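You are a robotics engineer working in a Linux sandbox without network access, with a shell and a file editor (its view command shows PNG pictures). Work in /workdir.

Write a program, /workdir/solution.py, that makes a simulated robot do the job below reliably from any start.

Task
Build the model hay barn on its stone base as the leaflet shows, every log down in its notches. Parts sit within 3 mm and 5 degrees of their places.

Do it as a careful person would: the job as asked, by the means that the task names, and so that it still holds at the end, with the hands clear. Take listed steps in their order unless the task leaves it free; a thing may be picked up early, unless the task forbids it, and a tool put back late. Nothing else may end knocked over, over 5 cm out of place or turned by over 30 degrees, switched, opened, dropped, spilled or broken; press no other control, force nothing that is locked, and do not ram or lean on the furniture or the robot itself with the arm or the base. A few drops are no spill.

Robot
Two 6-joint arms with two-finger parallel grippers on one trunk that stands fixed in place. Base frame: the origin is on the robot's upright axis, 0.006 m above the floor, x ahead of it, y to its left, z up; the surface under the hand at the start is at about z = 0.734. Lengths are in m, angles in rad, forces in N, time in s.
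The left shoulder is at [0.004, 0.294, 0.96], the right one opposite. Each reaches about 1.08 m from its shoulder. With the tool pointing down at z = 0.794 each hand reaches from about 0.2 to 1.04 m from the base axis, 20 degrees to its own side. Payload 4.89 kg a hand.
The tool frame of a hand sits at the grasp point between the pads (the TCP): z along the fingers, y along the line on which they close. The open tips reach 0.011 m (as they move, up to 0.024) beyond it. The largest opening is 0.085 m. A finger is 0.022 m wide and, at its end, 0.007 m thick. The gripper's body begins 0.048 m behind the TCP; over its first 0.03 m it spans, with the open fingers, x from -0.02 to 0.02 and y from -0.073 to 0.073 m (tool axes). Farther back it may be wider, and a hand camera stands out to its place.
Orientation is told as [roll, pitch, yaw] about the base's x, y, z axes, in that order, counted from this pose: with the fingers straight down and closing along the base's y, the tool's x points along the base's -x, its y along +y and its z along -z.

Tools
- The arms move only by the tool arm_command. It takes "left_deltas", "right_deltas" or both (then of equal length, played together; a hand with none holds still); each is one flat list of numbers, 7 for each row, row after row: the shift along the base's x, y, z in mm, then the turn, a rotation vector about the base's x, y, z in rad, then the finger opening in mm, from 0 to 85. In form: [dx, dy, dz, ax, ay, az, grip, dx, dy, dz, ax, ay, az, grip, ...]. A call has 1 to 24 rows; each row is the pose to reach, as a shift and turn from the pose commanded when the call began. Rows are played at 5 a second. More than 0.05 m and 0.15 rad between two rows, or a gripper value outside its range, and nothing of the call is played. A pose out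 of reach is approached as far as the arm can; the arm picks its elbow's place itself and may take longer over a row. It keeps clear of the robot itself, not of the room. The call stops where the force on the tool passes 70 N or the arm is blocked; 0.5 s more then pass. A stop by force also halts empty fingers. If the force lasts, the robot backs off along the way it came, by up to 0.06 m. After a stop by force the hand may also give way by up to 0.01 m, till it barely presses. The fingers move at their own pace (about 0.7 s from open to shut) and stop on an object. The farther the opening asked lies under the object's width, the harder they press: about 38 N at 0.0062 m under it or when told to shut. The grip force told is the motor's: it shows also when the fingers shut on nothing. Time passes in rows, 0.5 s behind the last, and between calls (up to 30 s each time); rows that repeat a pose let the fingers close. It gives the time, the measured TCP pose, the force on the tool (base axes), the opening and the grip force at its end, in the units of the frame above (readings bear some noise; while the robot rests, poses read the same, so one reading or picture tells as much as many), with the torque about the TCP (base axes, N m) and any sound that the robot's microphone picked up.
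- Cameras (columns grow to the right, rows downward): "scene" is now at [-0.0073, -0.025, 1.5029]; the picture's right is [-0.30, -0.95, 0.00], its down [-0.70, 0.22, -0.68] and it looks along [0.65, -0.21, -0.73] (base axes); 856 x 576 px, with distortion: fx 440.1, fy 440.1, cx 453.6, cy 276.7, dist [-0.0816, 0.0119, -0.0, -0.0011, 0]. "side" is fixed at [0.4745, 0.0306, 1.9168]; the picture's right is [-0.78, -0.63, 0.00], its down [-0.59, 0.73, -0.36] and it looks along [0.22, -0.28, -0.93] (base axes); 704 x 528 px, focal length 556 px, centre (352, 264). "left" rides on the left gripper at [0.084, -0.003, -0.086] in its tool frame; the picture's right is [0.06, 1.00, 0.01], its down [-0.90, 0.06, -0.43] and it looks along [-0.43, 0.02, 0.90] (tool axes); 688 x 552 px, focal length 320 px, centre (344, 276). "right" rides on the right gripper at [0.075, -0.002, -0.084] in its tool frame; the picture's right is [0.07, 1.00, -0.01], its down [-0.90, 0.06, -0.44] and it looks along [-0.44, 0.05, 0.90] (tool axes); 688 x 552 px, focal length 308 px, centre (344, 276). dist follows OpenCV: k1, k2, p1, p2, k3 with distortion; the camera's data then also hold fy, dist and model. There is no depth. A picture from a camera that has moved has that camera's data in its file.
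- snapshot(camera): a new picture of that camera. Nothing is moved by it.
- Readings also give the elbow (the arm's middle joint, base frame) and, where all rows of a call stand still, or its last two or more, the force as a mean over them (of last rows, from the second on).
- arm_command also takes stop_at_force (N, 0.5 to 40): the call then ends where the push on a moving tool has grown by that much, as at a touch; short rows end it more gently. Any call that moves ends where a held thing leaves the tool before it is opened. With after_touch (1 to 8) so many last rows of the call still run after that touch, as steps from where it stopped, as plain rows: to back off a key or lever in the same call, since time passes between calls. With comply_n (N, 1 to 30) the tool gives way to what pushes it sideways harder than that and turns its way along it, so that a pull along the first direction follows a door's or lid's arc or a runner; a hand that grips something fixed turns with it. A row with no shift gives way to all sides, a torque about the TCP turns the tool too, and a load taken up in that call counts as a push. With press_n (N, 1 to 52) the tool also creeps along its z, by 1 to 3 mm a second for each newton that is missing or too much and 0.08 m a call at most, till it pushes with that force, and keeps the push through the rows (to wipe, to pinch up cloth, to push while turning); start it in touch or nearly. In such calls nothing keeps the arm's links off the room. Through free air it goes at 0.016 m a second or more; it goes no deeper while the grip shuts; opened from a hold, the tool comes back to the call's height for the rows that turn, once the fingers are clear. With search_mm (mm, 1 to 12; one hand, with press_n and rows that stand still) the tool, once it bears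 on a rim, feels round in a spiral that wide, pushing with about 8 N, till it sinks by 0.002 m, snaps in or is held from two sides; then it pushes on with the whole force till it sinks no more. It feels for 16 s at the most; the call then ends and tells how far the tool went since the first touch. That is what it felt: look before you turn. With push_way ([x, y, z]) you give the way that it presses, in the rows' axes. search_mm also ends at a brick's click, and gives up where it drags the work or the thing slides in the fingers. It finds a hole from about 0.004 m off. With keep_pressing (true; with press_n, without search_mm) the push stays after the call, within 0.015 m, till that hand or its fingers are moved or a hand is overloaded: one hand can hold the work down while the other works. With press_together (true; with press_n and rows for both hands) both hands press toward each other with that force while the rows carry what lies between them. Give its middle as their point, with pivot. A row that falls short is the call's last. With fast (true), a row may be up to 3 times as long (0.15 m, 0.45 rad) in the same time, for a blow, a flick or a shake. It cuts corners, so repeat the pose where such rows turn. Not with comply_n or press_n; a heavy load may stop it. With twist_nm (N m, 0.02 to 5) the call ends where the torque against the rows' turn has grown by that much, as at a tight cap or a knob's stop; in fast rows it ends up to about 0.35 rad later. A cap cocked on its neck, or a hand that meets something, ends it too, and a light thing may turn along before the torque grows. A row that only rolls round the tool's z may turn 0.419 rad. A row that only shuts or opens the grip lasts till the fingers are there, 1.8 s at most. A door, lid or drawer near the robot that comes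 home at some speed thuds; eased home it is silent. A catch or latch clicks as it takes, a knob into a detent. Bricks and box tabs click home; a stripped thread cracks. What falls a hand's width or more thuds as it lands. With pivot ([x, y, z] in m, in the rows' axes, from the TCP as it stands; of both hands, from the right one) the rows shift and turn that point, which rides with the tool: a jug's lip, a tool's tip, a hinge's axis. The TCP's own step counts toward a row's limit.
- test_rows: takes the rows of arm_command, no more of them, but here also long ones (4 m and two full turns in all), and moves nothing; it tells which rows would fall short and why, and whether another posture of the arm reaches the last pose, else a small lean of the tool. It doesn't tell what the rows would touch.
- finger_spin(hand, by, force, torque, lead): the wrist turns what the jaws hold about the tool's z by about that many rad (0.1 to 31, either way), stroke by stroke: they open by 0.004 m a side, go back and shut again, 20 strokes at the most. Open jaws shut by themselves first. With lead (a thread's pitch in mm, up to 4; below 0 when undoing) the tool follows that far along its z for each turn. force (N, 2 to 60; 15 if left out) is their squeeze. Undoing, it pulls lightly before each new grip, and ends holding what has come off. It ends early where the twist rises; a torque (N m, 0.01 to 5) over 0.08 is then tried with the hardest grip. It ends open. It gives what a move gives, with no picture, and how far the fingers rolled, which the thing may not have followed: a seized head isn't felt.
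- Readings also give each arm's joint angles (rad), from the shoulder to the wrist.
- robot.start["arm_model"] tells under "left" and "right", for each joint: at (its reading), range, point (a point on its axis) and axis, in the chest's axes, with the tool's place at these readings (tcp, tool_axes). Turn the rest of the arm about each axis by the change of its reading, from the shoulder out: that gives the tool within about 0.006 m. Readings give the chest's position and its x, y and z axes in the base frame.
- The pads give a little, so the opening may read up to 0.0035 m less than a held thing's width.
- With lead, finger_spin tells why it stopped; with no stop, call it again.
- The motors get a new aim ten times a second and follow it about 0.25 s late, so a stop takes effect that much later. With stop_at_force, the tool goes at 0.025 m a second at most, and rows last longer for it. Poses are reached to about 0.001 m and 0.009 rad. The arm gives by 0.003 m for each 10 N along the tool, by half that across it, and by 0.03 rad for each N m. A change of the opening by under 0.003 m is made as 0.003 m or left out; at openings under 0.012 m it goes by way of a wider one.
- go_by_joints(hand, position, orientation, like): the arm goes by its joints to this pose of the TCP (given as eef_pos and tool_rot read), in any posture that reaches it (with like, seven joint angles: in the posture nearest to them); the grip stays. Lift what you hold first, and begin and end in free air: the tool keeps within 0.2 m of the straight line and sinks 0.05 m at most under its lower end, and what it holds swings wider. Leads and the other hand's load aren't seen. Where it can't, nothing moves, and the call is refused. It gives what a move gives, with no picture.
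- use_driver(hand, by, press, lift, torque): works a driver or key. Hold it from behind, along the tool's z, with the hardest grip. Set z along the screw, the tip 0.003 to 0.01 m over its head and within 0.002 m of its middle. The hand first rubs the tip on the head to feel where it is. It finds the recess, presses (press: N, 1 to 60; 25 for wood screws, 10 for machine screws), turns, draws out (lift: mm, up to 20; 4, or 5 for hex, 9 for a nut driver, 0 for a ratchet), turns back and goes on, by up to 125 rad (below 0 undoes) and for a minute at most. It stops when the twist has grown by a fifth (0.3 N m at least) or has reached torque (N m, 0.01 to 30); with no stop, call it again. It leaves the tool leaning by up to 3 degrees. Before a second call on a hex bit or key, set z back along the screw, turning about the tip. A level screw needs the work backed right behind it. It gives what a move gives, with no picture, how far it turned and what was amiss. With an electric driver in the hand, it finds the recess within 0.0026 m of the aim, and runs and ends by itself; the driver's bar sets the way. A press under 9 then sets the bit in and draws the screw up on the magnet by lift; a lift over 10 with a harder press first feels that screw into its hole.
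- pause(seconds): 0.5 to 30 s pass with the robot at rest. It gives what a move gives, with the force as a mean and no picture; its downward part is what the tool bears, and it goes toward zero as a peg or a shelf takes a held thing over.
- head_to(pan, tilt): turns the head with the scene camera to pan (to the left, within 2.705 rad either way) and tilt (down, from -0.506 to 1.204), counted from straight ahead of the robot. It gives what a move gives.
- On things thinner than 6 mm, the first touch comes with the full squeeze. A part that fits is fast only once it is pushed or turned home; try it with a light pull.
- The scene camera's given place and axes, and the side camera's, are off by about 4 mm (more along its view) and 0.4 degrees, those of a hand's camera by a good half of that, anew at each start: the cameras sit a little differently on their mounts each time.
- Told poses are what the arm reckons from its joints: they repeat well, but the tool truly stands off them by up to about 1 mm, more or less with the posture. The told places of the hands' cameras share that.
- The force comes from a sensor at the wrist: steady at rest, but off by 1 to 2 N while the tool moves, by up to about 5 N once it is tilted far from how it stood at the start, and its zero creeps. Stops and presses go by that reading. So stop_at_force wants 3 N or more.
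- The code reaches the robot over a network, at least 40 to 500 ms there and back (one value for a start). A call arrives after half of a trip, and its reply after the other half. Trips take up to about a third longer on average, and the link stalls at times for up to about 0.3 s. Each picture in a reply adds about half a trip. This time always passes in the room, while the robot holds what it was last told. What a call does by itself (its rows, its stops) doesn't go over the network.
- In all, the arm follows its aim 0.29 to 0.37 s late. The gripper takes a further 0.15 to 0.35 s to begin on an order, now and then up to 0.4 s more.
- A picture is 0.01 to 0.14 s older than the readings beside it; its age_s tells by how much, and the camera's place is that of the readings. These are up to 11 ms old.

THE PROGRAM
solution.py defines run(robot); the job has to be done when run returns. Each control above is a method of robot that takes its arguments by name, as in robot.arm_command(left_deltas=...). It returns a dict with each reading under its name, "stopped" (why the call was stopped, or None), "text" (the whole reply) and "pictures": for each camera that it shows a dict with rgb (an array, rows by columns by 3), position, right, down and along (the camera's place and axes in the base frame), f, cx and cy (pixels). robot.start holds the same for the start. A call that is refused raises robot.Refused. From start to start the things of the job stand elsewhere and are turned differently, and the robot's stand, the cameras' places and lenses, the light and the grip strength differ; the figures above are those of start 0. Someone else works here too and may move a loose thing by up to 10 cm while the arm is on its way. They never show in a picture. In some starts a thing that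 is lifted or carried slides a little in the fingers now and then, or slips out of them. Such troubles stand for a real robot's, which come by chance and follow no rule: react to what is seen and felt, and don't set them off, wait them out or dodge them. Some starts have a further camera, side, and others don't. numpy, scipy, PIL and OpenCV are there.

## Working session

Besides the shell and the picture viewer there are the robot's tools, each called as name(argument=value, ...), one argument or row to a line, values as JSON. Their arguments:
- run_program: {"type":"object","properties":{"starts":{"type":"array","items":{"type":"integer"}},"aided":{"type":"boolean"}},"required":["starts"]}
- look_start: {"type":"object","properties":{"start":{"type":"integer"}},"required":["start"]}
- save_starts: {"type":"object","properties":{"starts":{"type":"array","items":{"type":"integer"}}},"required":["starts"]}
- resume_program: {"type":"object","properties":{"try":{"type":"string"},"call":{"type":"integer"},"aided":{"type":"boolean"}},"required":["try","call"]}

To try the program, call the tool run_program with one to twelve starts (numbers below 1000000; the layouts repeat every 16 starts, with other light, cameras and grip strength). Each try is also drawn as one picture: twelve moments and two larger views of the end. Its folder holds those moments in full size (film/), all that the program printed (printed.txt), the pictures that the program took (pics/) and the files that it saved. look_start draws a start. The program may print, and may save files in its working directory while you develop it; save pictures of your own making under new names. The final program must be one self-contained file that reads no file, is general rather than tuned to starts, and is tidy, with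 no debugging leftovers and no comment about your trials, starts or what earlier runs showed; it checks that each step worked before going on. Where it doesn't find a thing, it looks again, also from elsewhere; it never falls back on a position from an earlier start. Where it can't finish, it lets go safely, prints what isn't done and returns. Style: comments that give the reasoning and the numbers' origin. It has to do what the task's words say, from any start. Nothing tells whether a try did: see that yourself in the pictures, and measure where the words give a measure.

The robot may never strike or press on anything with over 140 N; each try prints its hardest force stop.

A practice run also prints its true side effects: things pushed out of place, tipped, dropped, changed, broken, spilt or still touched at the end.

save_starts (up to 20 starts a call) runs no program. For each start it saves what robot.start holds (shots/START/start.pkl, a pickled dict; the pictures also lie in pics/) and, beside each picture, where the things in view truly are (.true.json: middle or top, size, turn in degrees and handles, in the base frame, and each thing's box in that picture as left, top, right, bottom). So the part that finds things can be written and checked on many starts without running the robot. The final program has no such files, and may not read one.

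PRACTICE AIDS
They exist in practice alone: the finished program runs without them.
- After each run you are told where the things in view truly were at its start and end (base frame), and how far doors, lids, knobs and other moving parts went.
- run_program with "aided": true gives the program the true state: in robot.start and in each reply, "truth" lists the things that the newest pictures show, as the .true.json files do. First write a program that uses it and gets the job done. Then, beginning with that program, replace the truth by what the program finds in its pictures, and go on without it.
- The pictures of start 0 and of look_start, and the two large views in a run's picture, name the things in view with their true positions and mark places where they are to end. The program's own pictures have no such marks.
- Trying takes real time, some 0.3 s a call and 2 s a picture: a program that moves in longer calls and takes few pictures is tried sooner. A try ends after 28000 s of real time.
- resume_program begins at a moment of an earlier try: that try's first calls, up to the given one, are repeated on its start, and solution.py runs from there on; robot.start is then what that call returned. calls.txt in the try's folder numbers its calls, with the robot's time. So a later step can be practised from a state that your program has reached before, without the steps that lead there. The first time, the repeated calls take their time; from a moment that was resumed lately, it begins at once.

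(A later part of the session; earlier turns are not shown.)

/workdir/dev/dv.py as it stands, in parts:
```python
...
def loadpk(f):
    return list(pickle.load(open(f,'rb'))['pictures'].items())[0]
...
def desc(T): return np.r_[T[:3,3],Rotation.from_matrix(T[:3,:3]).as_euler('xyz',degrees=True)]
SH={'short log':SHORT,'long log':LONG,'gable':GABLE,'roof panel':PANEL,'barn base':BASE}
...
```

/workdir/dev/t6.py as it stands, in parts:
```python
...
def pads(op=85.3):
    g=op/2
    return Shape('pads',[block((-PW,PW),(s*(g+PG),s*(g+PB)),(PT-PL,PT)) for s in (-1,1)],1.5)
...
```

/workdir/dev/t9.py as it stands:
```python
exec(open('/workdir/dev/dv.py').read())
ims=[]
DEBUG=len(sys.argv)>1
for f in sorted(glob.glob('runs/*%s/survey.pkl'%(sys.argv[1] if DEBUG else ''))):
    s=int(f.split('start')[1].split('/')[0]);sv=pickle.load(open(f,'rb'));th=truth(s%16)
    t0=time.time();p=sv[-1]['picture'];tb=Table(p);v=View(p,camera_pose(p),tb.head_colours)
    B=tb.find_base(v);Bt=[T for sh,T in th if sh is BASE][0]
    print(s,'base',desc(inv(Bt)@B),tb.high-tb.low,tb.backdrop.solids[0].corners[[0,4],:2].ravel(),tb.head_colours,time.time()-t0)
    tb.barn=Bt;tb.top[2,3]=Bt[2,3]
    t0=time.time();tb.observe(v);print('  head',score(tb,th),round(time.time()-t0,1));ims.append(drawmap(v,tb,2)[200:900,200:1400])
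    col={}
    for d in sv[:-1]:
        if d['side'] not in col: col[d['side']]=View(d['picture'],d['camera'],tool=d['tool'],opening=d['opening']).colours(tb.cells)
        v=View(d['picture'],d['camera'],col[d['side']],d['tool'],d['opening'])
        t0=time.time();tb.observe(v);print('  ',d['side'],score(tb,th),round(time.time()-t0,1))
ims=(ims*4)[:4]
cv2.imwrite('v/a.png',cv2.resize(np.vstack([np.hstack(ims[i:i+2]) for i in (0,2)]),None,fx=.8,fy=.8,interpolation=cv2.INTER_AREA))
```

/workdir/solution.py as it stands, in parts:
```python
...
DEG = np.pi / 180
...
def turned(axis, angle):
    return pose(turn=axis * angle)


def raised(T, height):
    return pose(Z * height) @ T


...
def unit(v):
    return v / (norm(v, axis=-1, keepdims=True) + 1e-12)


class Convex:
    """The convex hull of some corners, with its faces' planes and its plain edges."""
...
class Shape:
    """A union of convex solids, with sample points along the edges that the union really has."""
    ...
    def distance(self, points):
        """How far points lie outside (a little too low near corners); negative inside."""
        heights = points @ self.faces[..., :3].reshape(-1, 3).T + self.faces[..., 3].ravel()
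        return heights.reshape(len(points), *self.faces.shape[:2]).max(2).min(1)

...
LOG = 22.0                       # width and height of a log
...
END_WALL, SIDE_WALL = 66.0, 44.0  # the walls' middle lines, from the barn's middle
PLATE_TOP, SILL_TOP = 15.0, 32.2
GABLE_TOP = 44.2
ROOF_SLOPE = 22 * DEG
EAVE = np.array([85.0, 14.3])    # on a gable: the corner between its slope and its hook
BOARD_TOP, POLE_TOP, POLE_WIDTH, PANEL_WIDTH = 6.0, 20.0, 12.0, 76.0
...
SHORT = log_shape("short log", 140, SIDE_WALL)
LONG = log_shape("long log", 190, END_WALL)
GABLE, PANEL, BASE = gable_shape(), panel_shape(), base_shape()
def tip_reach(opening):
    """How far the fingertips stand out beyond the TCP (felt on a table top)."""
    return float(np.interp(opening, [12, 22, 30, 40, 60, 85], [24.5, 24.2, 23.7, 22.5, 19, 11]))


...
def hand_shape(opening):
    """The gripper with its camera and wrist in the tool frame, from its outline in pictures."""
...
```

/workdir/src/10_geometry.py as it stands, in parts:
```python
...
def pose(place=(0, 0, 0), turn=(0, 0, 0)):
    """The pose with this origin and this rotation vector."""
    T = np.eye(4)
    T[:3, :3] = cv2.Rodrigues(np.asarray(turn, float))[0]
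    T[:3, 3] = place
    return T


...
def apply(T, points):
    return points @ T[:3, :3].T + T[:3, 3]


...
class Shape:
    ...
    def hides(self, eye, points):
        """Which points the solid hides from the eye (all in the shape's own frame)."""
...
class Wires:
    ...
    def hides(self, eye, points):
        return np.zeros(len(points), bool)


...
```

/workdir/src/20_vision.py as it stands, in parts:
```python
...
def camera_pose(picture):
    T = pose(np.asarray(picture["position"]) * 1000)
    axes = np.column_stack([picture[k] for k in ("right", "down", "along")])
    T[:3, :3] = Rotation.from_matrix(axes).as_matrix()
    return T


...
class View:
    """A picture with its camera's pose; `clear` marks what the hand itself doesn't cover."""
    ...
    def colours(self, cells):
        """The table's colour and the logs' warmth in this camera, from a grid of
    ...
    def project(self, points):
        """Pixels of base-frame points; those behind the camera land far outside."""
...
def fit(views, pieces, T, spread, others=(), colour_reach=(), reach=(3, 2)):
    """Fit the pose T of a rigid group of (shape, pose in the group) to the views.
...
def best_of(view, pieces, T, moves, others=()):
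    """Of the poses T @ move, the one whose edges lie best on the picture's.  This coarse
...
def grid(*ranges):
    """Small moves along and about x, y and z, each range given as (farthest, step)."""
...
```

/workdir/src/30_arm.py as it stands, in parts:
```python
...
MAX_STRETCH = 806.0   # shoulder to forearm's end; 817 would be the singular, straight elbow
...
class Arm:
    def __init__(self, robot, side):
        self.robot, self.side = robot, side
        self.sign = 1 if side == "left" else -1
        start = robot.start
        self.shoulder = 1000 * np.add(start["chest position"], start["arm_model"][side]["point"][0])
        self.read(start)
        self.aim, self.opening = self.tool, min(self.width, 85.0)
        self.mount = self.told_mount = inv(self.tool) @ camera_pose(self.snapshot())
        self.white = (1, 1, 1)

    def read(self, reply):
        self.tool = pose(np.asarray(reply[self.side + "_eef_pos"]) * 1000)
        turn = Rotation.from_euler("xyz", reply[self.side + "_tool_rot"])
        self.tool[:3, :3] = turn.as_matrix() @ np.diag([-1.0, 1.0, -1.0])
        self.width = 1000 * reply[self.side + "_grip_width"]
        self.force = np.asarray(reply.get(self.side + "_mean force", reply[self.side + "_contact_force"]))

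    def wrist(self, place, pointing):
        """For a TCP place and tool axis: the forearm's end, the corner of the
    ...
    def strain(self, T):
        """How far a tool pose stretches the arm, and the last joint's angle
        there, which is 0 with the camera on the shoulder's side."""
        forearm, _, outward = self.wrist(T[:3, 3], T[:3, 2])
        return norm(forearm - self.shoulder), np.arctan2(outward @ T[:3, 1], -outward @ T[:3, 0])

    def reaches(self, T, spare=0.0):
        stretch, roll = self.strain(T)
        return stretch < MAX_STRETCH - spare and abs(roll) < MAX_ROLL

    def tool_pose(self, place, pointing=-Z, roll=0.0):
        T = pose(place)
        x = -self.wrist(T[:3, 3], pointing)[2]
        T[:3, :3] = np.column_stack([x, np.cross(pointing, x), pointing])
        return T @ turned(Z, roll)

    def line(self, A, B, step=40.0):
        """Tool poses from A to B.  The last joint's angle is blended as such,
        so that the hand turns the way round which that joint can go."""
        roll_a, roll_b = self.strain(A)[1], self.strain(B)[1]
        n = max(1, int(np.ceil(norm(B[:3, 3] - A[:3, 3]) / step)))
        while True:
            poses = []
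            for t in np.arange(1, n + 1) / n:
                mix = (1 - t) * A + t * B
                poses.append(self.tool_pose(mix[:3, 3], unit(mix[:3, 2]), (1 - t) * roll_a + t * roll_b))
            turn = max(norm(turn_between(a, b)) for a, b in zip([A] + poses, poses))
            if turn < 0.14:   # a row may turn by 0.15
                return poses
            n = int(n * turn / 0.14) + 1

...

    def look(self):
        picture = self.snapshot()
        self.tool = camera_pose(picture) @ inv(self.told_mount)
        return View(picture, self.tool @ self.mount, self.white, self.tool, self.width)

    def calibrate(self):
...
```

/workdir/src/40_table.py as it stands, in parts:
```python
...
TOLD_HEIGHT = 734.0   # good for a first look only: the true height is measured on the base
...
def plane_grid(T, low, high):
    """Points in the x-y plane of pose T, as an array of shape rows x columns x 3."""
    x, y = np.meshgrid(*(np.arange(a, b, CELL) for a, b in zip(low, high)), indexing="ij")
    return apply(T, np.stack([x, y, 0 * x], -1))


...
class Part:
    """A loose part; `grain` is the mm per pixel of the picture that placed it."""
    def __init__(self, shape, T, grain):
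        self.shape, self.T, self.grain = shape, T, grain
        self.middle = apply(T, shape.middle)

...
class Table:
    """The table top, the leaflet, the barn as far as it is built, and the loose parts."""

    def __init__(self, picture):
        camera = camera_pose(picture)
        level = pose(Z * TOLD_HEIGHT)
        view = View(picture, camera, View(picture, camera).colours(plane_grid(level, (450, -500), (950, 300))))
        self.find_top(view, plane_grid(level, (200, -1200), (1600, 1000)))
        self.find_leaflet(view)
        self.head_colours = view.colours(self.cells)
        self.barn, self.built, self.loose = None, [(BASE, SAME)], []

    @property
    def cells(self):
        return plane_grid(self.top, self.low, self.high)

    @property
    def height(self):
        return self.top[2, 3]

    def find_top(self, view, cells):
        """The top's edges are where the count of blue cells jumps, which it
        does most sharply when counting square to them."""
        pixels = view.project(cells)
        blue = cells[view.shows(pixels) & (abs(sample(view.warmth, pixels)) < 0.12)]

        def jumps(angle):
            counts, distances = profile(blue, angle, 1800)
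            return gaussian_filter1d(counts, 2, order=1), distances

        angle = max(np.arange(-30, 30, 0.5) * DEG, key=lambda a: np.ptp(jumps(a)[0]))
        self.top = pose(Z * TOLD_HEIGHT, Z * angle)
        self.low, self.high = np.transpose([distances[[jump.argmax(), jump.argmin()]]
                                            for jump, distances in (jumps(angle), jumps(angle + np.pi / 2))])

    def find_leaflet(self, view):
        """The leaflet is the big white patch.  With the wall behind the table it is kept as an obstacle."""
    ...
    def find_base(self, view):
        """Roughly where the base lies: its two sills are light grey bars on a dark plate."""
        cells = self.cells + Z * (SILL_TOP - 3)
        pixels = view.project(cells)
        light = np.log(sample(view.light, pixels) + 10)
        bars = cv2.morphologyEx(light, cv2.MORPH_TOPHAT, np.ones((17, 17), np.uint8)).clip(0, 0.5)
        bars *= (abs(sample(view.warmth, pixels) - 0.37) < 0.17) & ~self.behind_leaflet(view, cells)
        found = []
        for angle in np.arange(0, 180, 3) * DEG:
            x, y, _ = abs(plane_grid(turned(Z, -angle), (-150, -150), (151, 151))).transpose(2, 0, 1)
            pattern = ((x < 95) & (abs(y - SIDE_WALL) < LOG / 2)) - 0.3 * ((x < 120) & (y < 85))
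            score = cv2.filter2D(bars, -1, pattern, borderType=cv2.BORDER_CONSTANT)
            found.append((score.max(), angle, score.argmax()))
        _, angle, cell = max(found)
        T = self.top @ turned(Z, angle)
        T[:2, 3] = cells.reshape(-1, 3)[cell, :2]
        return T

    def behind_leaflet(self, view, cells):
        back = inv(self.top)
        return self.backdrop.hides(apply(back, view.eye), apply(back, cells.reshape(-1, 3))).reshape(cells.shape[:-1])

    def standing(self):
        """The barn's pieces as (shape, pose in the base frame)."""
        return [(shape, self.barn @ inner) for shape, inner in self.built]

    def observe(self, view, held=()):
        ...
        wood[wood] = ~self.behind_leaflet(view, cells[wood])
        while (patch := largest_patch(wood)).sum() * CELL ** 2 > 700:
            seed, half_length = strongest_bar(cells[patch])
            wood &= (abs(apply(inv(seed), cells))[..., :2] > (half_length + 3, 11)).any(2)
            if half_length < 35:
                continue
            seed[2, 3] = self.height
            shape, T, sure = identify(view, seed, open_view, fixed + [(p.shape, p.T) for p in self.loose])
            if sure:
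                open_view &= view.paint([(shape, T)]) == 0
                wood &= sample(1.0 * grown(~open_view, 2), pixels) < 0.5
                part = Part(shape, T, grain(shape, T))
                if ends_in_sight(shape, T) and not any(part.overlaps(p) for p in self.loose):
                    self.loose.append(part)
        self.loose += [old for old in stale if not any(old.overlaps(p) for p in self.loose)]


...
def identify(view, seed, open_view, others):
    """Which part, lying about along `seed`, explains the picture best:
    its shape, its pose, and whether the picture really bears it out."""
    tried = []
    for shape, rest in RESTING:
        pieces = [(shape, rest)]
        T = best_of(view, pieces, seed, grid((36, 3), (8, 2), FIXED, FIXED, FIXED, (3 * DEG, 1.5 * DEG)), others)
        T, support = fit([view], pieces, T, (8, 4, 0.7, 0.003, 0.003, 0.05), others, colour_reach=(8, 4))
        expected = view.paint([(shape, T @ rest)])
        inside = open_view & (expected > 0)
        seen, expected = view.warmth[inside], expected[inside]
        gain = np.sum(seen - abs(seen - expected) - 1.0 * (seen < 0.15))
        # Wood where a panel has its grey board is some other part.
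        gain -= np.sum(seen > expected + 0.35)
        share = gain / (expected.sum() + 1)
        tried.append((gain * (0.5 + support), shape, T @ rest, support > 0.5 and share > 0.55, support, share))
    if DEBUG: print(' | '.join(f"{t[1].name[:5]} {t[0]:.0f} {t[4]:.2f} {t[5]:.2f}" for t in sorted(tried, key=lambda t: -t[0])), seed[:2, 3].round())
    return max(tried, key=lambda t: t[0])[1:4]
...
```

View /workdir/v/a.png

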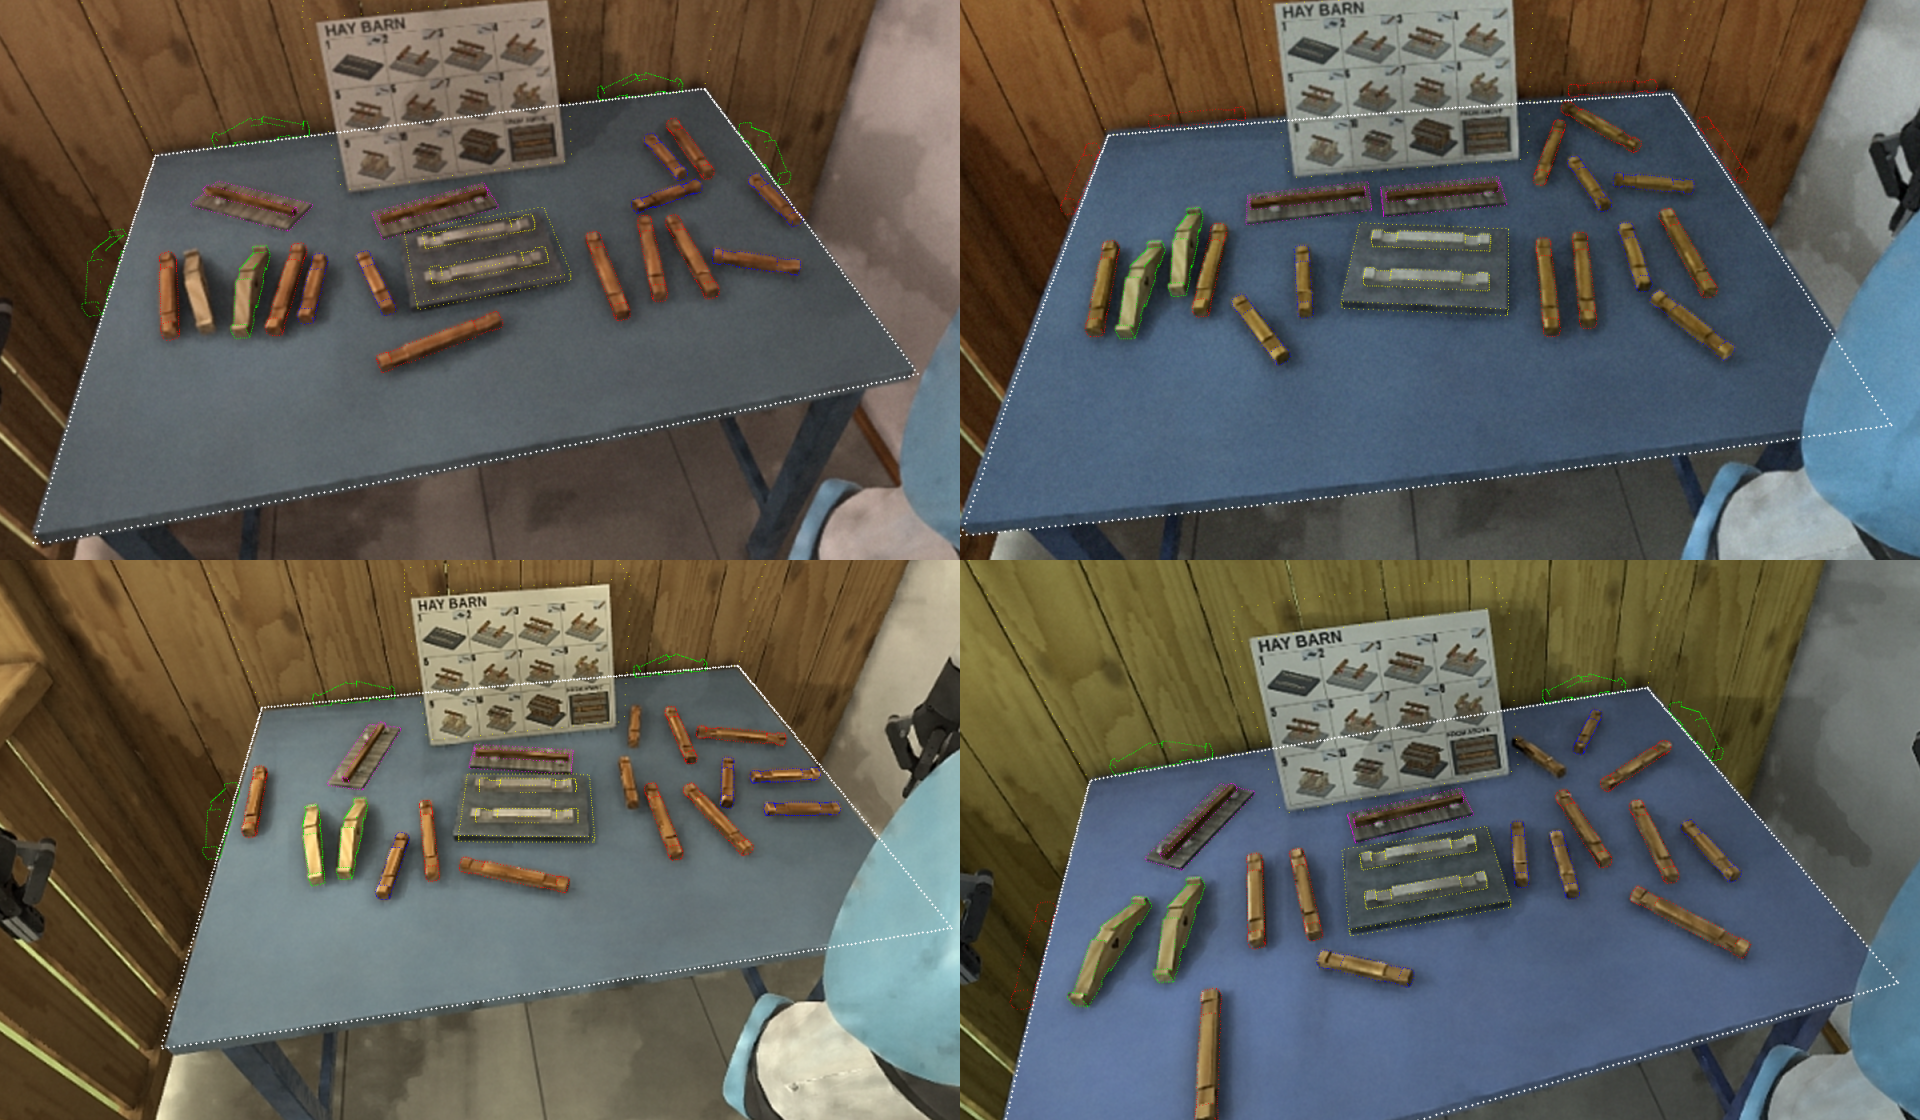

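```bash
cd /workdir && python - <<'EOF'
s=open('src/40_table.py').read()
a=s.index('    def __init__(self, picture):');b=s.index('    @property\n    def cells')
s=s[:a]+'''    def __init__(self, picture):
        """A first idea of it all, from a picture of the head's camera."""
        ahead = plane_grid(pose(Z * TOLD_HEIGHT), (450, -500), (950, 300))
        self.head_colours, self.head_error = View(picture, camera_pose(picture)).colours(ahead), SAME
        self.find_top(self.head_view(picture), TOLD_HEIGHT)
        self.head_colours = self.head_view(picture).colours(self.cells)
        self.barn, self.built, self.loose = self.find_base(self.head_view(picture)), [(BASE, SAME)], []

    def head_view(self, picture):
        return View(picture, self.head_error @ camera_pose(picture), self.head_colours)

    def level(self, picture):
        """Once a hand's camera has measured the base, that tells the
        table's height and how far the head's camera is off."""
        view = self.head_view(picture)
        seen = best_of(view, self.built, self.barn, grid((30, 2), (30, 2)))
        seen, _ = fit([view], self.built, seen, (3, 3, 0.1, 0.001, 0.001, 0.01))
        self.head_error = pose(self.barn[:3, 3] - seen[:3, 3])
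        self.find_top(self.head_view(picture), self.barn[2, 3])

'''+s[b:]
s=s.replace('''    def find_top(self, view, cells):''','''    def on_top(self, points, inset):
        local = apply(inv(self.top), points)[..., :2]
        return ((local > self.low + inset) & (local < self.high - inset)).all(-1)

    def find_top(self, view, height):''')
s=s.replace('''        pixels = view.project(cells)
        blue =''','''        cells = plane_grid(pose(Z * height), (200, -1200), (1600, 1000))
        pixels = view.project(cells)
        blue =''').replace("self.top = pose(Z * TOLD_HEIGHT, Z * angle)","self.top = pose(Z * height, Z * angle)")
s=s.replace('''jumps(angle + np.pi / 2))])
''','''jumps(angle + np.pi / 2))])
        self.find_leaflet(view)
''')
a=s.index('    def behind_leaflet');b=s.index('    def standing')
s=s[:a]+'''    def against_top(self, view, points):
        """Which points are seen against the table top, not the leaflet or the wooden walls."""
        rays = points - view.eye
        back = inv(self.top)
        hidden = self.backdrop.hides(apply(back, view.eye), apply(back, points.reshape(-1, 3)))
        return (self.on_top(view.eye + rays * (self.height - view.eye[2]) / rays[..., 2:], 12)
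                & ~hidden.reshape(points.shape[:-1]))

'''+s[b:]
s=s.replace("~self.behind_leaflet(","self.against_top(")
s=s.replace("            if sure:\n","            if sure and self.on_top(T[:3, 3], 10):\n")
open('src/40_table.py','w').write(s)
s=open('dev/t9.py').read()
s=s.replace("B=tb.find_base(v)","B=tb.barn").replace("tb.top[2,3]=Bt[2,3]","tb.level(p);v=tb.head_view(p)")
open('dev/t9.py','w').write(s)
EOF
python dev/t9.py 111 | cut -c1-150 | head -60;python dev/t9.py | grep -A1 base | cut -c1-150
```

```text
111 base [-10.01  17.55 -14.     0.     0.   178.  ] [ 862.5 1212.5] [1078.75 -403.75 1078.75   51.25] (array([103., 116., 118.]), np.float64(0.326908
long  402 0.92 0.61 | short 300 0.83 0.67 | gable 24 0.49 0.05 | roof  -249 0.64 -0.36 [ 933. -680.]
roof  471 0.72 0.62 | long  258 0.90 0.39 | short 172 0.73 0.38 | gable -70 0.56 -0.13 [ 967. -192.]
long  568 0.94 0.73 | short 416 0.78 0.77 | gable 156 0.55 0.27 | roof  -544 0.48 -0.67 [ 703. -518.]
gable 475 0.87 0.73 | long  173 0.39 0.38 | short 161 0.73 0.34 | roof  -699 0.38 -0.98 [790. 157.]
long  676 0.89 0.69 | short 511 0.80 0.75 | gable 27 0.55 0.04 | roof  -966 0.48 -0.91 [ 639. -116.]
long  258 0.77 0.61 | short 202 0.62 0.73 | gable 79 0.41 0.28 | roof  -372 0.48 -0.78 [ 974. -549.]
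long  469 0.86 0.71 | short 338 0.82 0.73 | gable 176 0.52 0.39 | roof  -599 0.39 -0.84 [ 718. -416.]
long  330 0.60 0.67 | short 255 0.52 0.74 | gable 116 0.58 0.25 | roof  -707 0.64 -0.88 [931. 347.]
roof  439 0.80 0.57 | long  179 0.63 0.42 | gable 150 0.62 0.36 | short 145 0.47 0.50 [1043.  137.]
short 350 0.93 0.65 | long  204 0.74 0.32 | gable -56 0.46 -0.11 | roof  -347 0.44 -0.52 [ 786. -702.]
short 409 0.96 0.66 | long  219 0.77 0.30 | gable -124 0.41 -0.22 | roof  -825 0.44 -1.06 [ 689. -691.]
gable 330 0.65 0.67 | long  174 0.77 0.28 | short 162 0.86 0.32 | roof  -595 0.48 -0.84 [786. 225.]
long  396 0.76 0.69 | short 331 0.78 0.74 | gable 328 0.65 0.78 | roof  -963 0.44 -1.31 [756.  19.]
short 267 0.96 0.67 | long  168 0.83 0.38 | gable 82 0.54 0.31 | roof  -445 0.36 -0.99 [ 798. -583.]
short 184 0.70 0.55 | long  69 0.57 0.18 | gable -4 0.67 -0.01 | roof  -586 0.38 -1.23 [ 837. -387.]
short 360 0.73 0.66 | long  76 0.53 0.13 | gable -79 0.45 -0.16 | roof  -1131 0.45 -1.37 [703.  88.]
short 133 0.79 0.53 | long  49 0.69 0.17 | gable 39 0.65 0.16 | roof  -516 0.36 -1.31 [1022. -462.]
  head n [4, 7, 2, 2] err med 1.8 max 2.8 miss [('short log', [838.0, -385.0]), ('short log', [1025.0, -462.0])] 4.4
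gable 5443 0.96 0.88 | long  2479 0.54 0.48 | short 1966 0.53 0.49 | roof  -11078 0.34 -1.48 [794. 156.]
long  2853 0.91 0.81 | short 1868 0.85 0.84 | gable 610 0.46 0.28 | roof  -5731 0.52 -1.36 [936. 348.]
gable 4404 0.88 0.81 | long  2224 0.64 0.40 | short 1705 0.58 0.41 | roof  -11016 0.24 -1.63 [791. 226.]
roof  2545 0.92 0.78 | long  661 0.64 0.42 | gable 627 0.53 0.56 | short 524 0.51 0.48 [1050.  138.]
   left n [4, 7, 2, 2] err med 1.3 max 2.8 miss [('short log', [838.0, -385.0]), ('short log', [1025.0, -462.0])] 1.1
short 1824 0.80 0.82 | long  1090 0.62 0.51 | gable 233 0.50 0.13 | roof  -4005 0.39 -1.56 [706.  88.]
   left n [4, 7, 2, 2] err med 1.2 max 2.8 miss [('short log', [838.0, -385.0]), ('short log', [1025.0, -462.0])] 0.3
short 1511 0.94 0.78 | long  1067 0.52 0.57 | gable 535 0.46 0.33 | roof  -2758 0.37 -1.08 [ 797. -578.]
long  1801 0.80 0.72 | short 1336 0.69 0.78 | gable -291 0.35 -0.18 | roof  -425 0.49 -0.23 [ 926. -669.]
long  3304 0.95 0.81 | short 2142 0.79 0.86 | gable 241 0.46 0.09 | roof  -2745 0.33 -0.84 [ 704. -513.]
long  2504 0.94 0.79 | short 1916 0.83 0.82 | gable 305 0.45 0.14 | roof  -3088 0.42 -0.98 [ 720. -411.]
long  2628 0.86 0.78 | short 2069 0.83 0.82 | gable 577 0.56 0.23 | roof  -6593 0.42 -1.79 [ 638. -112.]
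long  1789 0.94 0.73 | short 1319 0.80 0.78 | gable 353 0.57 0.20 | roof  -2667 0.37 -1.17 [757.  22.]
short 1080 0.97 0.77 | long  1025 0.90 0.77 | gable -682 0.45 -0.53 | roof  -1154 0.45 -0.91 [ 828. -384.]
   right n [4, 7, 2, 2] err med 1.3 max 3.7 miss [('short log', [838.0, -385.0]), ('short log', [1025.0, -462.0])] 1.6
long  2305 0.90 0.80 | short 1461 0.75 0.85 | gable 308 0.48 0.15 | roof  -2236 0.34 -0.90 [ 974. -546.]
long  5633 0.97 0.80 | short 3205 0.79 0.83 | gable 805 0.54 0.17 | roof  -9078 0.35 -1.42 [760.  22.]
roof  2432 0.96 0.60 | long  990 0.76 0.43 | short 702 0.64 0.46 | gable 121 0.55 0.07 [ 969. -190.]
short 2839 0.98 0.83 | long  1226 0.66 0.38 | gable -444 0.36 -0.19 | roof  -4312 0.38 -1.21 [ 840. -383.]
short 1029 0.93 0.73 | long  391 0.68 0.28 | gable -327 0.46 -0.31 | roof  -2898 0.37 -1.55 [1026. -458.]
   right n [6, 7, 2, 2] err med 1.2 max 3.7 miss [] 1.3
long  2490 0.91 0.78 | short 1513 0.70 0.81 | gable -87 0.43 -0.04 | roof  -3604 0.38 -1.26 [ 943. -682.]
short 1168 0.95 0.74 | long  474 0.71 0.30 | gable -1322 0.43 -0.81 | roof  -3422 0.39 -1.51 [1025. -461.]
short 2959 0.97 0.81 | long  1085 0.60 0.32 | gable -1325 0.39 -0.47 | roof  -4535 0.38 -1.22 [ 838. -385.]
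short 3639 0.96 0.82 | long  1757 0.71 0.36 | gable -655 0.37 -0.19 | roof  -13063 0.39 -1.98 [ 791. -706.]
short 6855 0.92 0.89 | long  2104 0.63 0.26 | gable -410 0.31 -0.08 | roof  -18879 0.31 -1.83 [ 690. -691.]
short 2858 0.81 0.85 | long  -344 0.58 -0.08 | gable -993 0.33 -0.36 | roof  -9064 0.27 -1.83 [ 799. -583.]
   right n [6, 7, 2, 2] err med 0.7 max 1.7 miss [] 1.5
long  2237 0.95 0.78 | short 1530 0.87 0.82 | gable 529 0.56 0.26 | roof  -3284 0.48 -1.10 [ 719. -413.]
   right n [6, 7, 2, 2] err med 0.6 max 1.7 miss [] 0.3
101 base [ -11.13   -4.41   -3.      0.      0.   -179.5 ] [ 845. 1185.] [1093.75 -291.25 1093.75  153.75] (array([82., 87., 90.]), np.float64(0.32167
  head n [6, 7, 1, 2] err med 4.0 max 7.4 miss [] 4.4
--
108 base [ -2.88  -0.06   2.     0.     0.   179.  ] [ 842.5 1180. ] [1048.75 -301.25 1048.75  146.25] (array([ 67.,  85., 106.]), np.float64(0.367977
  head n [6, 7, 2, 2] err med 0.8 max 1.9 miss [] 3.9
--
111 base [-10.01  17.55 -14.     0.     0.   178.  ] [ 862.5 1212.5] [1078.75 -403.75 1078.75   51.25] (array([103., 116., 118.]), np.float64(0.326908
  head n [4, 7, 2, 2] err med 1.8 max 2.8 miss [('short log', [838.0, -385.0]), ('short log', [1025.0, -462.0])] 4.2
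--
113 base [  4.58   6.43  -4.     0.     0.   180.  ] [ 852.5 1195. ] [ 981.25 -323.75  981.25  128.75] (array([ 78.,  94., 122.]), np.float64(0.324572
  head n [5, 7, 2, 2] err med 1.2 max 2.9 miss [('short log', [1025.0, -280.0])] 5.2
```

```bash
cd /workdir && python - <<'EOF'
exec(open('/workdir/dev/dv.py').read())
ims=[]
for f in ['runs/005_start16/rooftop.pkl','runs/005_start16/roofside.pkl','runs/002_start0/leaf2.pkl','runs/002_start0/leaf3.pkl','runs/002_start0/leaf4.pkl','runs/002_start0/roof0.pkl']:
    h,p=loadpk(f);im=p['rgb'][:400,:,::-1]
    if 'leaf' in f: im=im[::-1,::-1]
    ims.append(im)
cv2.imwrite('v/a.png',np.vstack([np.hstack(ims[i:i+2]) for i in (0,2,4)]))
EOF
```

```text
(no output)
```

View /workdir/v/a.png

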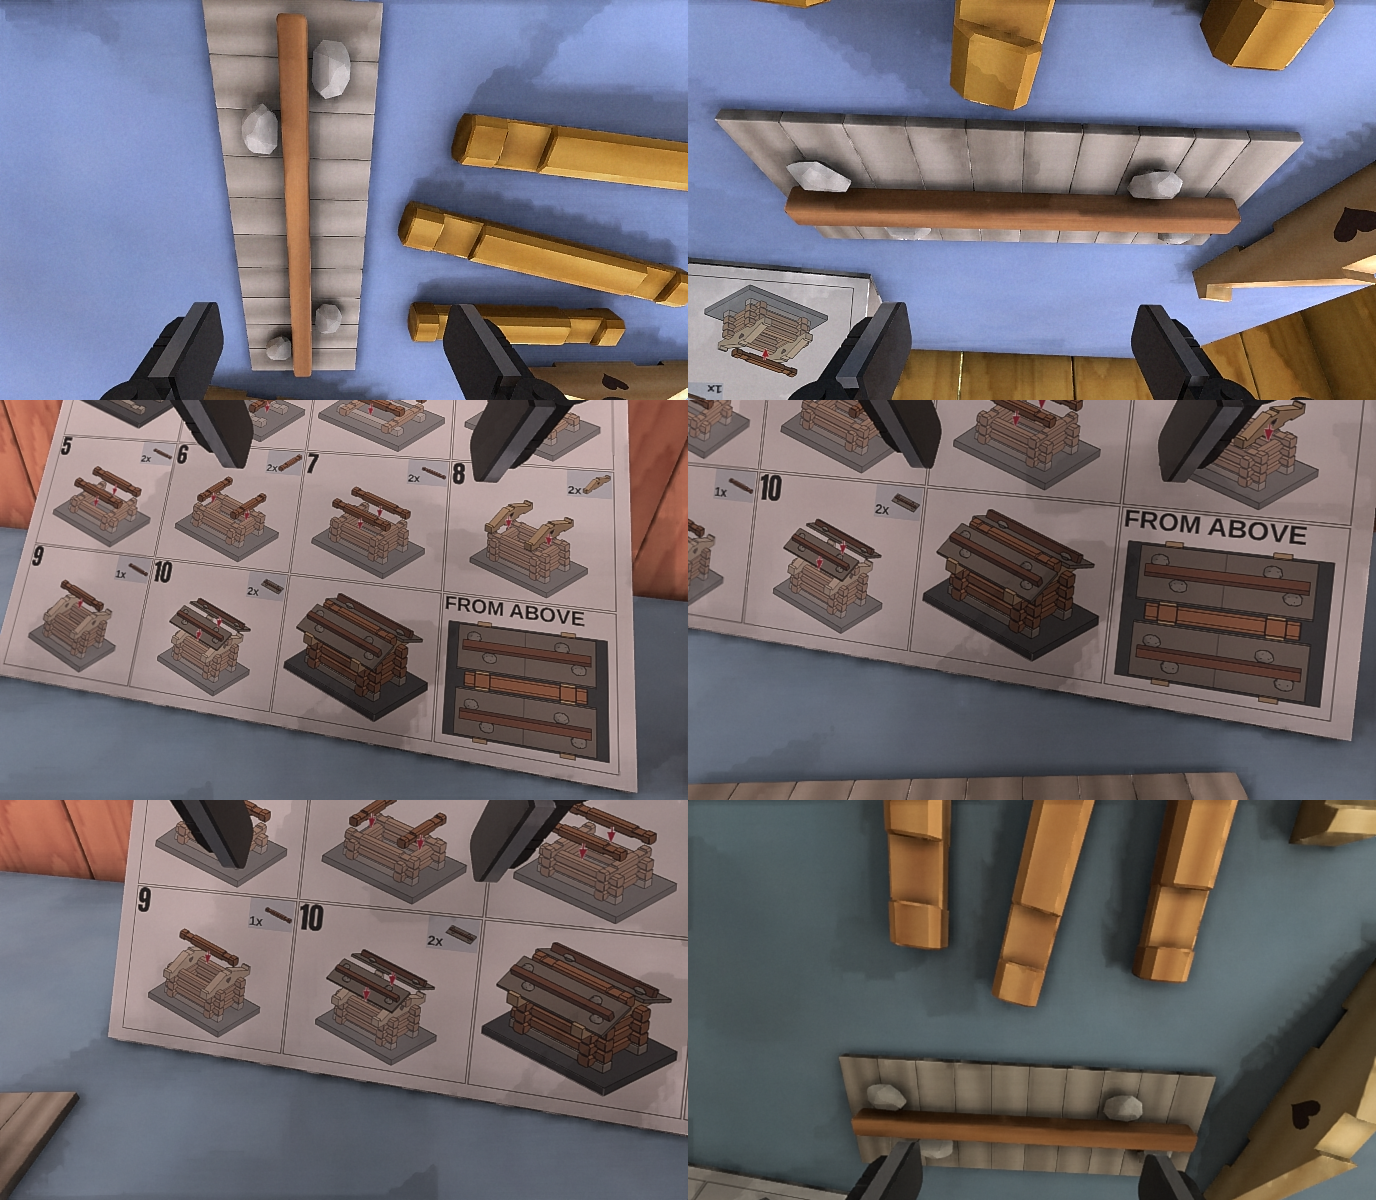

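```bash
cd /workdir && python - <<'EOF'
s=open('src/40_table.py').read()
s=s.replace('''        seen, expected = view.warmth[inside], expected[inside]''','''        seen, expected = view.warmth[inside], cv2.GaussianBlur(expected, (0, 0), 1.4)[inside]''')
s=s.replace("share > 0.55","share > 0.6")
open('src/40_table.py','w').write(s)
s=open('src/30_arm.py').read()
s=s.replace("        self.white = (1, 1, 1)\n","        self.colours = None\n        self.load = None   # (shape, its pose in the tool frame)\n")
s=s.replace('''    def look(self):
        picture = self.snapshot()
        self.tool = camera_pose(picture) @ inv(self.told_mount)
        return View(picture, self.tool @ self.mount, self.white, self.tool, self.width)
''','''    def look(self, table):
        picture = self.snapshot()
        self.tool = camera_pose(picture) @ inv(self.told_mount)
        where = dict(picture=picture, camera=self.tool @ self.mount, tool=self.tool, opening=self.width)
        self.colours = self.colours or View(**where).colours(table.cells)
        return View(colours=self.colours, **where)
''')
s=s.replace('''    def line(self''','''    def drawn_in(self, T):
        """T, or a pose nearer to the shoulder if T is out of reach."""
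        inward = unit((self.shoulder - T[:3, 3]) * (1, 1, 0))
        while self.strain(T)[0] > MAX_STRETCH:
            T = self.tool_pose(T[:3, 3] + 5 * inward, T[:3, 2], self.strain(T)[1])
        return T

    def line(self''')
open('src/30_arm.py','w').write(s)
EOF
cat > src/50_plan.py <<'EOF'


# --------------------------------------------------------------------------
# Planning: which hand takes which part how, and along which way
# --------------------------------------------------------------------------

HALF_TURN = turned(Z, np.pi)
HOVER = 60.0   # lifted by this much, a part or a fingertip passes over a gable on the table


def leaflet():
    """The leaflet's steps in their order: (shape, its seats in the barn's frame).
    Notched half way through, each course lies half a log above the last."""
    def pair(T):
        return [T, HALF_TURN @ T]

    steps = []
    for course, shape in enumerate([SHORT, LONG] * 3 + [GABLE]):
        z = SILL_TOP + (course - 1) * LOG / 2
        steps.append((shape, pair(pose((0, SIDE_WALL, z)) if shape is LONG
                                  else pose((END_WALL, 0, z), Z * np.pi / 2))))
    steps.append((LONG, [pose(Z * (z + GABLE_TOP - LOG / 2))]))
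    # A panel's lower edge belongs at the gables' hooks; 1 mm keeps it from landing on them.
    eave = pose((0, EAVE[0], z + EAVE[1]), -X * ROOF_SLOPE)
    return steps + [(PANEL, pair(eave @ pose(-Y * (PANEL_WIDTH / 2 + 1))))]


class Grasp:
    """A way to hold a part by its sides: `offset` along it, the tool pitched along it
    (the camera's side up if above 0), or rolled across it to reach farther."""

    def __init__(self, shape, offset, pitch, roll=0.0):
        self.width = POLE_WIDTH if shape is PANEL else LOG
        # 5 mm to spare on each side still lets a finger into the 20 mm between neighbours.
        self.opening = round(self.width + 10 + 20 * abs(roll))
        self.cost = abs(offset) / 25 + abs(pitch) / (15 * DEG) + abs(roll) / (2.5 * DEG)
        lowest = BOARD_TOP + 2.5 if shape is PANEL else 3.5
        if shape is GABLE:
            lowest = max(lowest, 16 - 0.2 * abs(offset))
        lowest += 11 * abs(np.sin(pitch))   # a fingertip is 22 mm wide
        pad = pose((offset, 0, lowest + 8 * np.cos(pitch)))
        tool = turned(Y, np.pi + pitch) @ pose(Z * (8 - tip_reach(self.width)))
        self.holding = pad @ tool
        # Rolled, the lower finger needs room; once lifted, the part lies flat on the pads.
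        self.taking = raised(pad @ turned(X, roll) @ tool, (self.opening / 2 + 5) * abs(np.sin(roll)))
        self.params = offset, round(pitch / DEG), round(roll / DEG)


@lru_cache(maxsize=None)
def grasps(shape, rolls=(0,)):
    """The grasps of a part, the plainest first.  They keep off the notches and the panel's stones."""
    offsets = {SHORT: (9, 18, 60), LONG: (20, 40, 84), GABLE: (18, 36, 60), PANEL: (14, 28)}[shape]
    return sorted((Grasp(shape, offset, pitch * DEG, roll * DEG)
                   for offset in (0, *offsets, *np.negative(offsets))
                   for pitch in range(-32, 49, 8) for roll in rolls), key=lambda grasp: grasp.cost)


def too_close(a, A, b, B, margin):
    if norm(apply(A, a.middle) - apply(B, b.middle)) > a.radius + b.radius + margin:
        return False
    relative = inv(B) @ A
    for one, other, T in ((a, b, relative), (b, a, inv(relative))):
        points = apply(T, one.points)
        points = points[((points > other.low - margin) & (points < other.high + margin)).all(1)]
        if len(points) and other.distance(points).min() < margin:
            return True
    return False


def both_ways(T):
    return T, T @ HALF_TURN


class Move:
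    """One carry: an arm takes `part` at pose `start` and brings it to pose `end`,
    which is the barn's `seat`, or a spot on the table if that is None."""

    def __init__(self, arm, grasp, part, start, end, seat=None):
        self.arm, self.grasp, self.part, self.start, self.end, self.seat = arm, grasp, part, start, end, seat
        strains = [arm.strain(start @ grasp.taking), arm.strain(end @ grasp.holding)]
        self.cost = (grasp.cost + norm(end[:3, 3] - start[:3, 3]) / 250
                     + sum(roll ** 2 / 8 + max(stretch - 780, 0) / 40 for stretch, roll in strains))


class Planner:
    def __init__(self, table, arms):
        self.table, self.arms = table, arms

    def obstacles(self, but=None):
        table = self.table
        return [*table.standing()[::-1], (table.backdrop, table.top),
                *((part.shape, part.T) for part in table.loose if part is not but)]

    def is_clear(self, arm, T, opening, obstacles, margin, load=None):
        """Whether the hand at T, its load and the wrist keep off the table and the obstacles."""
        bodies = [(hand_shape(round(opening)), T)] + ([(load[0], T @ load[1])] if load else [])
        if any(apply(P, shape.corners)[:, 2].min() < self.table.height + margin for shape, P in bodies):
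            return False
        forearm, corner, outward = arm.wrist(T[:3, 3], T[:3, 2])
        links = np.array([0.8 * forearm + 0.2 * arm.shoulder, forearm, (forearm + corner) / 2,
                          corner - 25 * outward, corner + 50 * outward])
        room = 60 + margin   # the wrist's housings are 100 to 120 mm thick
        return links[:, 2].min() > self.table.height + room and not any(
            shape.distance(apply(inv(P), links)).min() < room
            or any(too_close(*body, shape, P, margin) for body in bodies) for shape, P in obstacles)

    def can_stand(self, arm, T, opening, obstacles, lift):
        """Whether the hand can come down by `lift` to T, and open there."""
        return (arm.reaches(T) and arm.reaches(pose(lift) @ T)
                and self.is_clear(arm, T, opening, obstacles, 1.5))

    def starts(self, arm, grasp, part):
        return [T for T in both_ways(part.T)
                if self.can_stand(arm, T @ grasp.taking, grasp.opening, self.obstacles(part), Z * HOVER)]

    def seatings(self, shape, seats):
        """The ways (arm, grasp, the part's pose, seat) to put such a part on the barn, the plainest first."""
        obstacles, found = self.obstacles(), []
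        for grasp in grasps(shape):
            # A much more awkward grasp is worse than setting the part down to take it anew.
            if found and grasp.cost > found[0][1].cost + 2.2:
                break
            found += [(arm, grasp, T, seat) for arm in self.arms for seat in seats
                      for T in both_ways(self.table.barn @ seat)
                      if self.can_stand(arm, T @ grasp.holding, grasp.opening, obstacles, T[:3, 2] * 25)]
        return found

    def next_move(self, parts, seats):
        """The best carry of one of these parts to one of these seats, or else to where that can be done."""
        seatings = self.seatings(parts[0].shape, seats)
        starts = lru_cache(maxsize=None)(self.starts)
        best = None
        for arm, grasp, end, seat in seatings:
            for part in parts:
                for start in both_ways(part.T):
                    move = Move(arm, grasp, part, start, end, seat)
                    if ((best is None or move.cost < best.cost) and self.can_stand(
                            arm, start @ grasp.taking, grasp.opening, self.obstacles(part), Z * HOVER)):
                        best = move
        if best is None and seatings:
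            return self.fetch(parts, seatings)
        return best

    def fetch(self, parts, seatings):
        for grasp in grasps(parts[0].shape, (0, -10, 10, -20, 20, -30, 30)):
            for part, arm in itertools.product(parts, self.arms):
                for start in self.starts(arm, grasp, part):
                    spot = self.free_spot(arm, grasp.holding, grasp.opening, part, start, seatings)
                    if spot is not None:
                        return Move(arm, grasp, part, start, spot)
        return None

    def free_spot(self, arm, holding, opening, part, start, seatings):
        """Where on the table this hand can set the part down so that it can be taken for a seating."""
        table, shape, obstacles = self.table, part.shape, self.obstacles(part)
        places = table.cells[::16, ::16].reshape(-1, 3)
        detour = norm(places - start[:3, 3], axis=1) + 0.5 * norm(places - table.barn[:3, 3], axis=1)
        heading = np.arctan2(start[1, 0], start[0, 0])
        takers = list(dict.fromkeys((taker, grasp) for taker, grasp, _, _ in seatings))[:2]
        for place in places[np.argsort(detour)]:
            for turn in sorted(range(-150, 181, 30), key=abs):
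                T = pose(place, Z * (heading + turn * DEG))
                if not (arm.reaches(T @ holding, 15) and table.on_top(apply(T, shape.corners), 45).all()):
                    continue
                handy = [(taker, P @ grasp.taking, grasp.opening) for taker, grasp in takers
                         for P in both_ways(T) if taker.reaches(P @ grasp.taking, 25)]
                if (handy and not any(too_close(shape, T, *other, 25) for other in obstacles)
                        and self.can_stand(arm, T @ holding, opening + 6, obstacles, Z * HOVER)
                        and any(self.can_stand(*way, obstacles, Z * HOVER) for way in handy)):
                    return T
        return None

    def way(self, arm, goal, opening):
        """Tool poses to the goal along the lowest way that is clear: a part that slips then falls least."""
        obstacles = self.obstacles()
        for height in (0, 130, 170, 210, 250, 300):
            corners = [arm.drawn_in(raised(T, max(self.table.height + height - T[2, 3], 0))) for T in (arm.aim, goal)]
            corners = [arm.aim, *corners, goal]
            poses = [T for A, B in zip(corners, corners[1:]) if not np.allclose(A, B)
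                     for T in arm.line(A, B, 30 if arm.load else 45)]
            # Near its two ends a way can't keep farther off than they are.
            if all(self.is_clear(arm, T, max(opening, arm.width), obstacles, 14, arm.load) for T in poses
                   if min(norm(T[:2] - end[:2]) for end in (arm.aim, goal)) > 0.01):
                break
        return poses
EOF
cat > dev/plan.py <<'EOF'
exec(open('/workdir/dev/dv.py').read())
import copy
class Fake:
    def __init__(s): s.start=pickle.load(open('/workdir/shots/0/start.pkl','rb'))
    def snapshot(s,camera): return s.start
arms=[Arm(Fake(),h) for h in ('left','right')]
def load(k):
    d=pickle.load(open(f'/workdir/dev/lay/{k}.pkl','rb'));tb=Table.__new__(Table)
    tb.top,tb.low,tb.high,tb.barn=d['top'],d['low'],d['high'],d['barn'];tb.backdrop=Shape('b',[Convex(c) for c in d['backdrop']],10.);tb.built=[(BASE,SAME)]
    tb.loose=[Part(SH[n],T,1) for n,T in d['loose']];return tb
def simulate(tb):
    pl=Planner(tb,arms);out=[]
    for shape,seats in leaflet():
        n=0
        while seats:
            m=pl.next_move([p for p in tb.loose if p.shape is shape],seats);n+=1
            if m is None or n>8:
                out.append(f'**FAIL {shape.name} seatings={len(pl.seatings(shape,seats))} {[desc(p.T)[[0,1,5]].round().tolist() for p in tb.loose if p.shape is shape]}**');tb.built+=[(shape,s) for s in seats];break
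            tb.loose.remove(m.part);g=m.grasp.params
            out.append(shape.name[0]+m.arm.side[0].upper()+('' if g==(0,0,0) else '(%d,%d,%d)'%g)+('>' if m.seat is None else ''))
            if m.seat is None: tb.loose.append(Part(shape,m.end,1))
            else: tb.built.append((shape,m.seat));seats=[s for s in seats if s is not m.seat]
    return ' '.join(out)
if __name__=='__main__':
    for k in map(int,sys.argv[1:]) if sys.argv[1:] else range(16):
        t=time.time();print(k,simulate(load(k)),round(time.time()-t,1))
EOF
cat > dev/x2.py <<'EOF'

import pickle
def run(robot):
    L=Arm(robot,'left');R=Arm(robot,'right')
    for A in (L,R): A.move(A.tool_pose((400,380,1080) if A is L else (400,-560,1080)))
    robot.head_to(pan=-.2,tilt=.8)
    pickle.dump(robot.snapshot(camera='scene'),open('head.pkl','wb'))
EOF
cat src/*.py dev/x2.py > solution.py; python dev/t9.py | grep -A1 base | cut -c1-150
```

```text
101 base [ -11.13   -4.41   -3.      0.      0.   -179.5 ] [ 845. 1185.] [1093.75 -291.25 1093.75  153.75] (array([82., 87., 90.]), np.float64(0.32167
  head n [5, 8, 2, 2] err med 4.2 max 7.4 miss [('short log', [1070.0, -456.0])] 4.4
--
108 base [ -2.88  -0.06   2.     0.     0.   179.  ] [ 842.5 1180. ] [1048.75 -301.25 1048.75  146.25] (array([ 67.,  85., 106.]), np.float64(0.367977
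  head n [6, 7, 2, 2] err med 0.8 max 1.9 miss [] 4.2
--
111 base [-10.01  17.55 -14.     0.     0.   178.  ] [ 862.5 1212.5] [1078.75 -403.75 1078.75   51.25] (array([103., 116., 118.]), np.float64(0.326908
  head n [6, 7, 2, 2] err med 2.0 max 16.3 miss [] 4.3
--
113 base [  4.58   6.43  -4.     0.     0.   180.  ] [ 852.5 1195. ] [ 981.25 -323.75  981.25  128.75] (array([ 78.,  94., 122.]), np.float64(0.324572
  head n [6, 7, 2, 2] err med 1.3 max 2.9 miss [] 4.3
```

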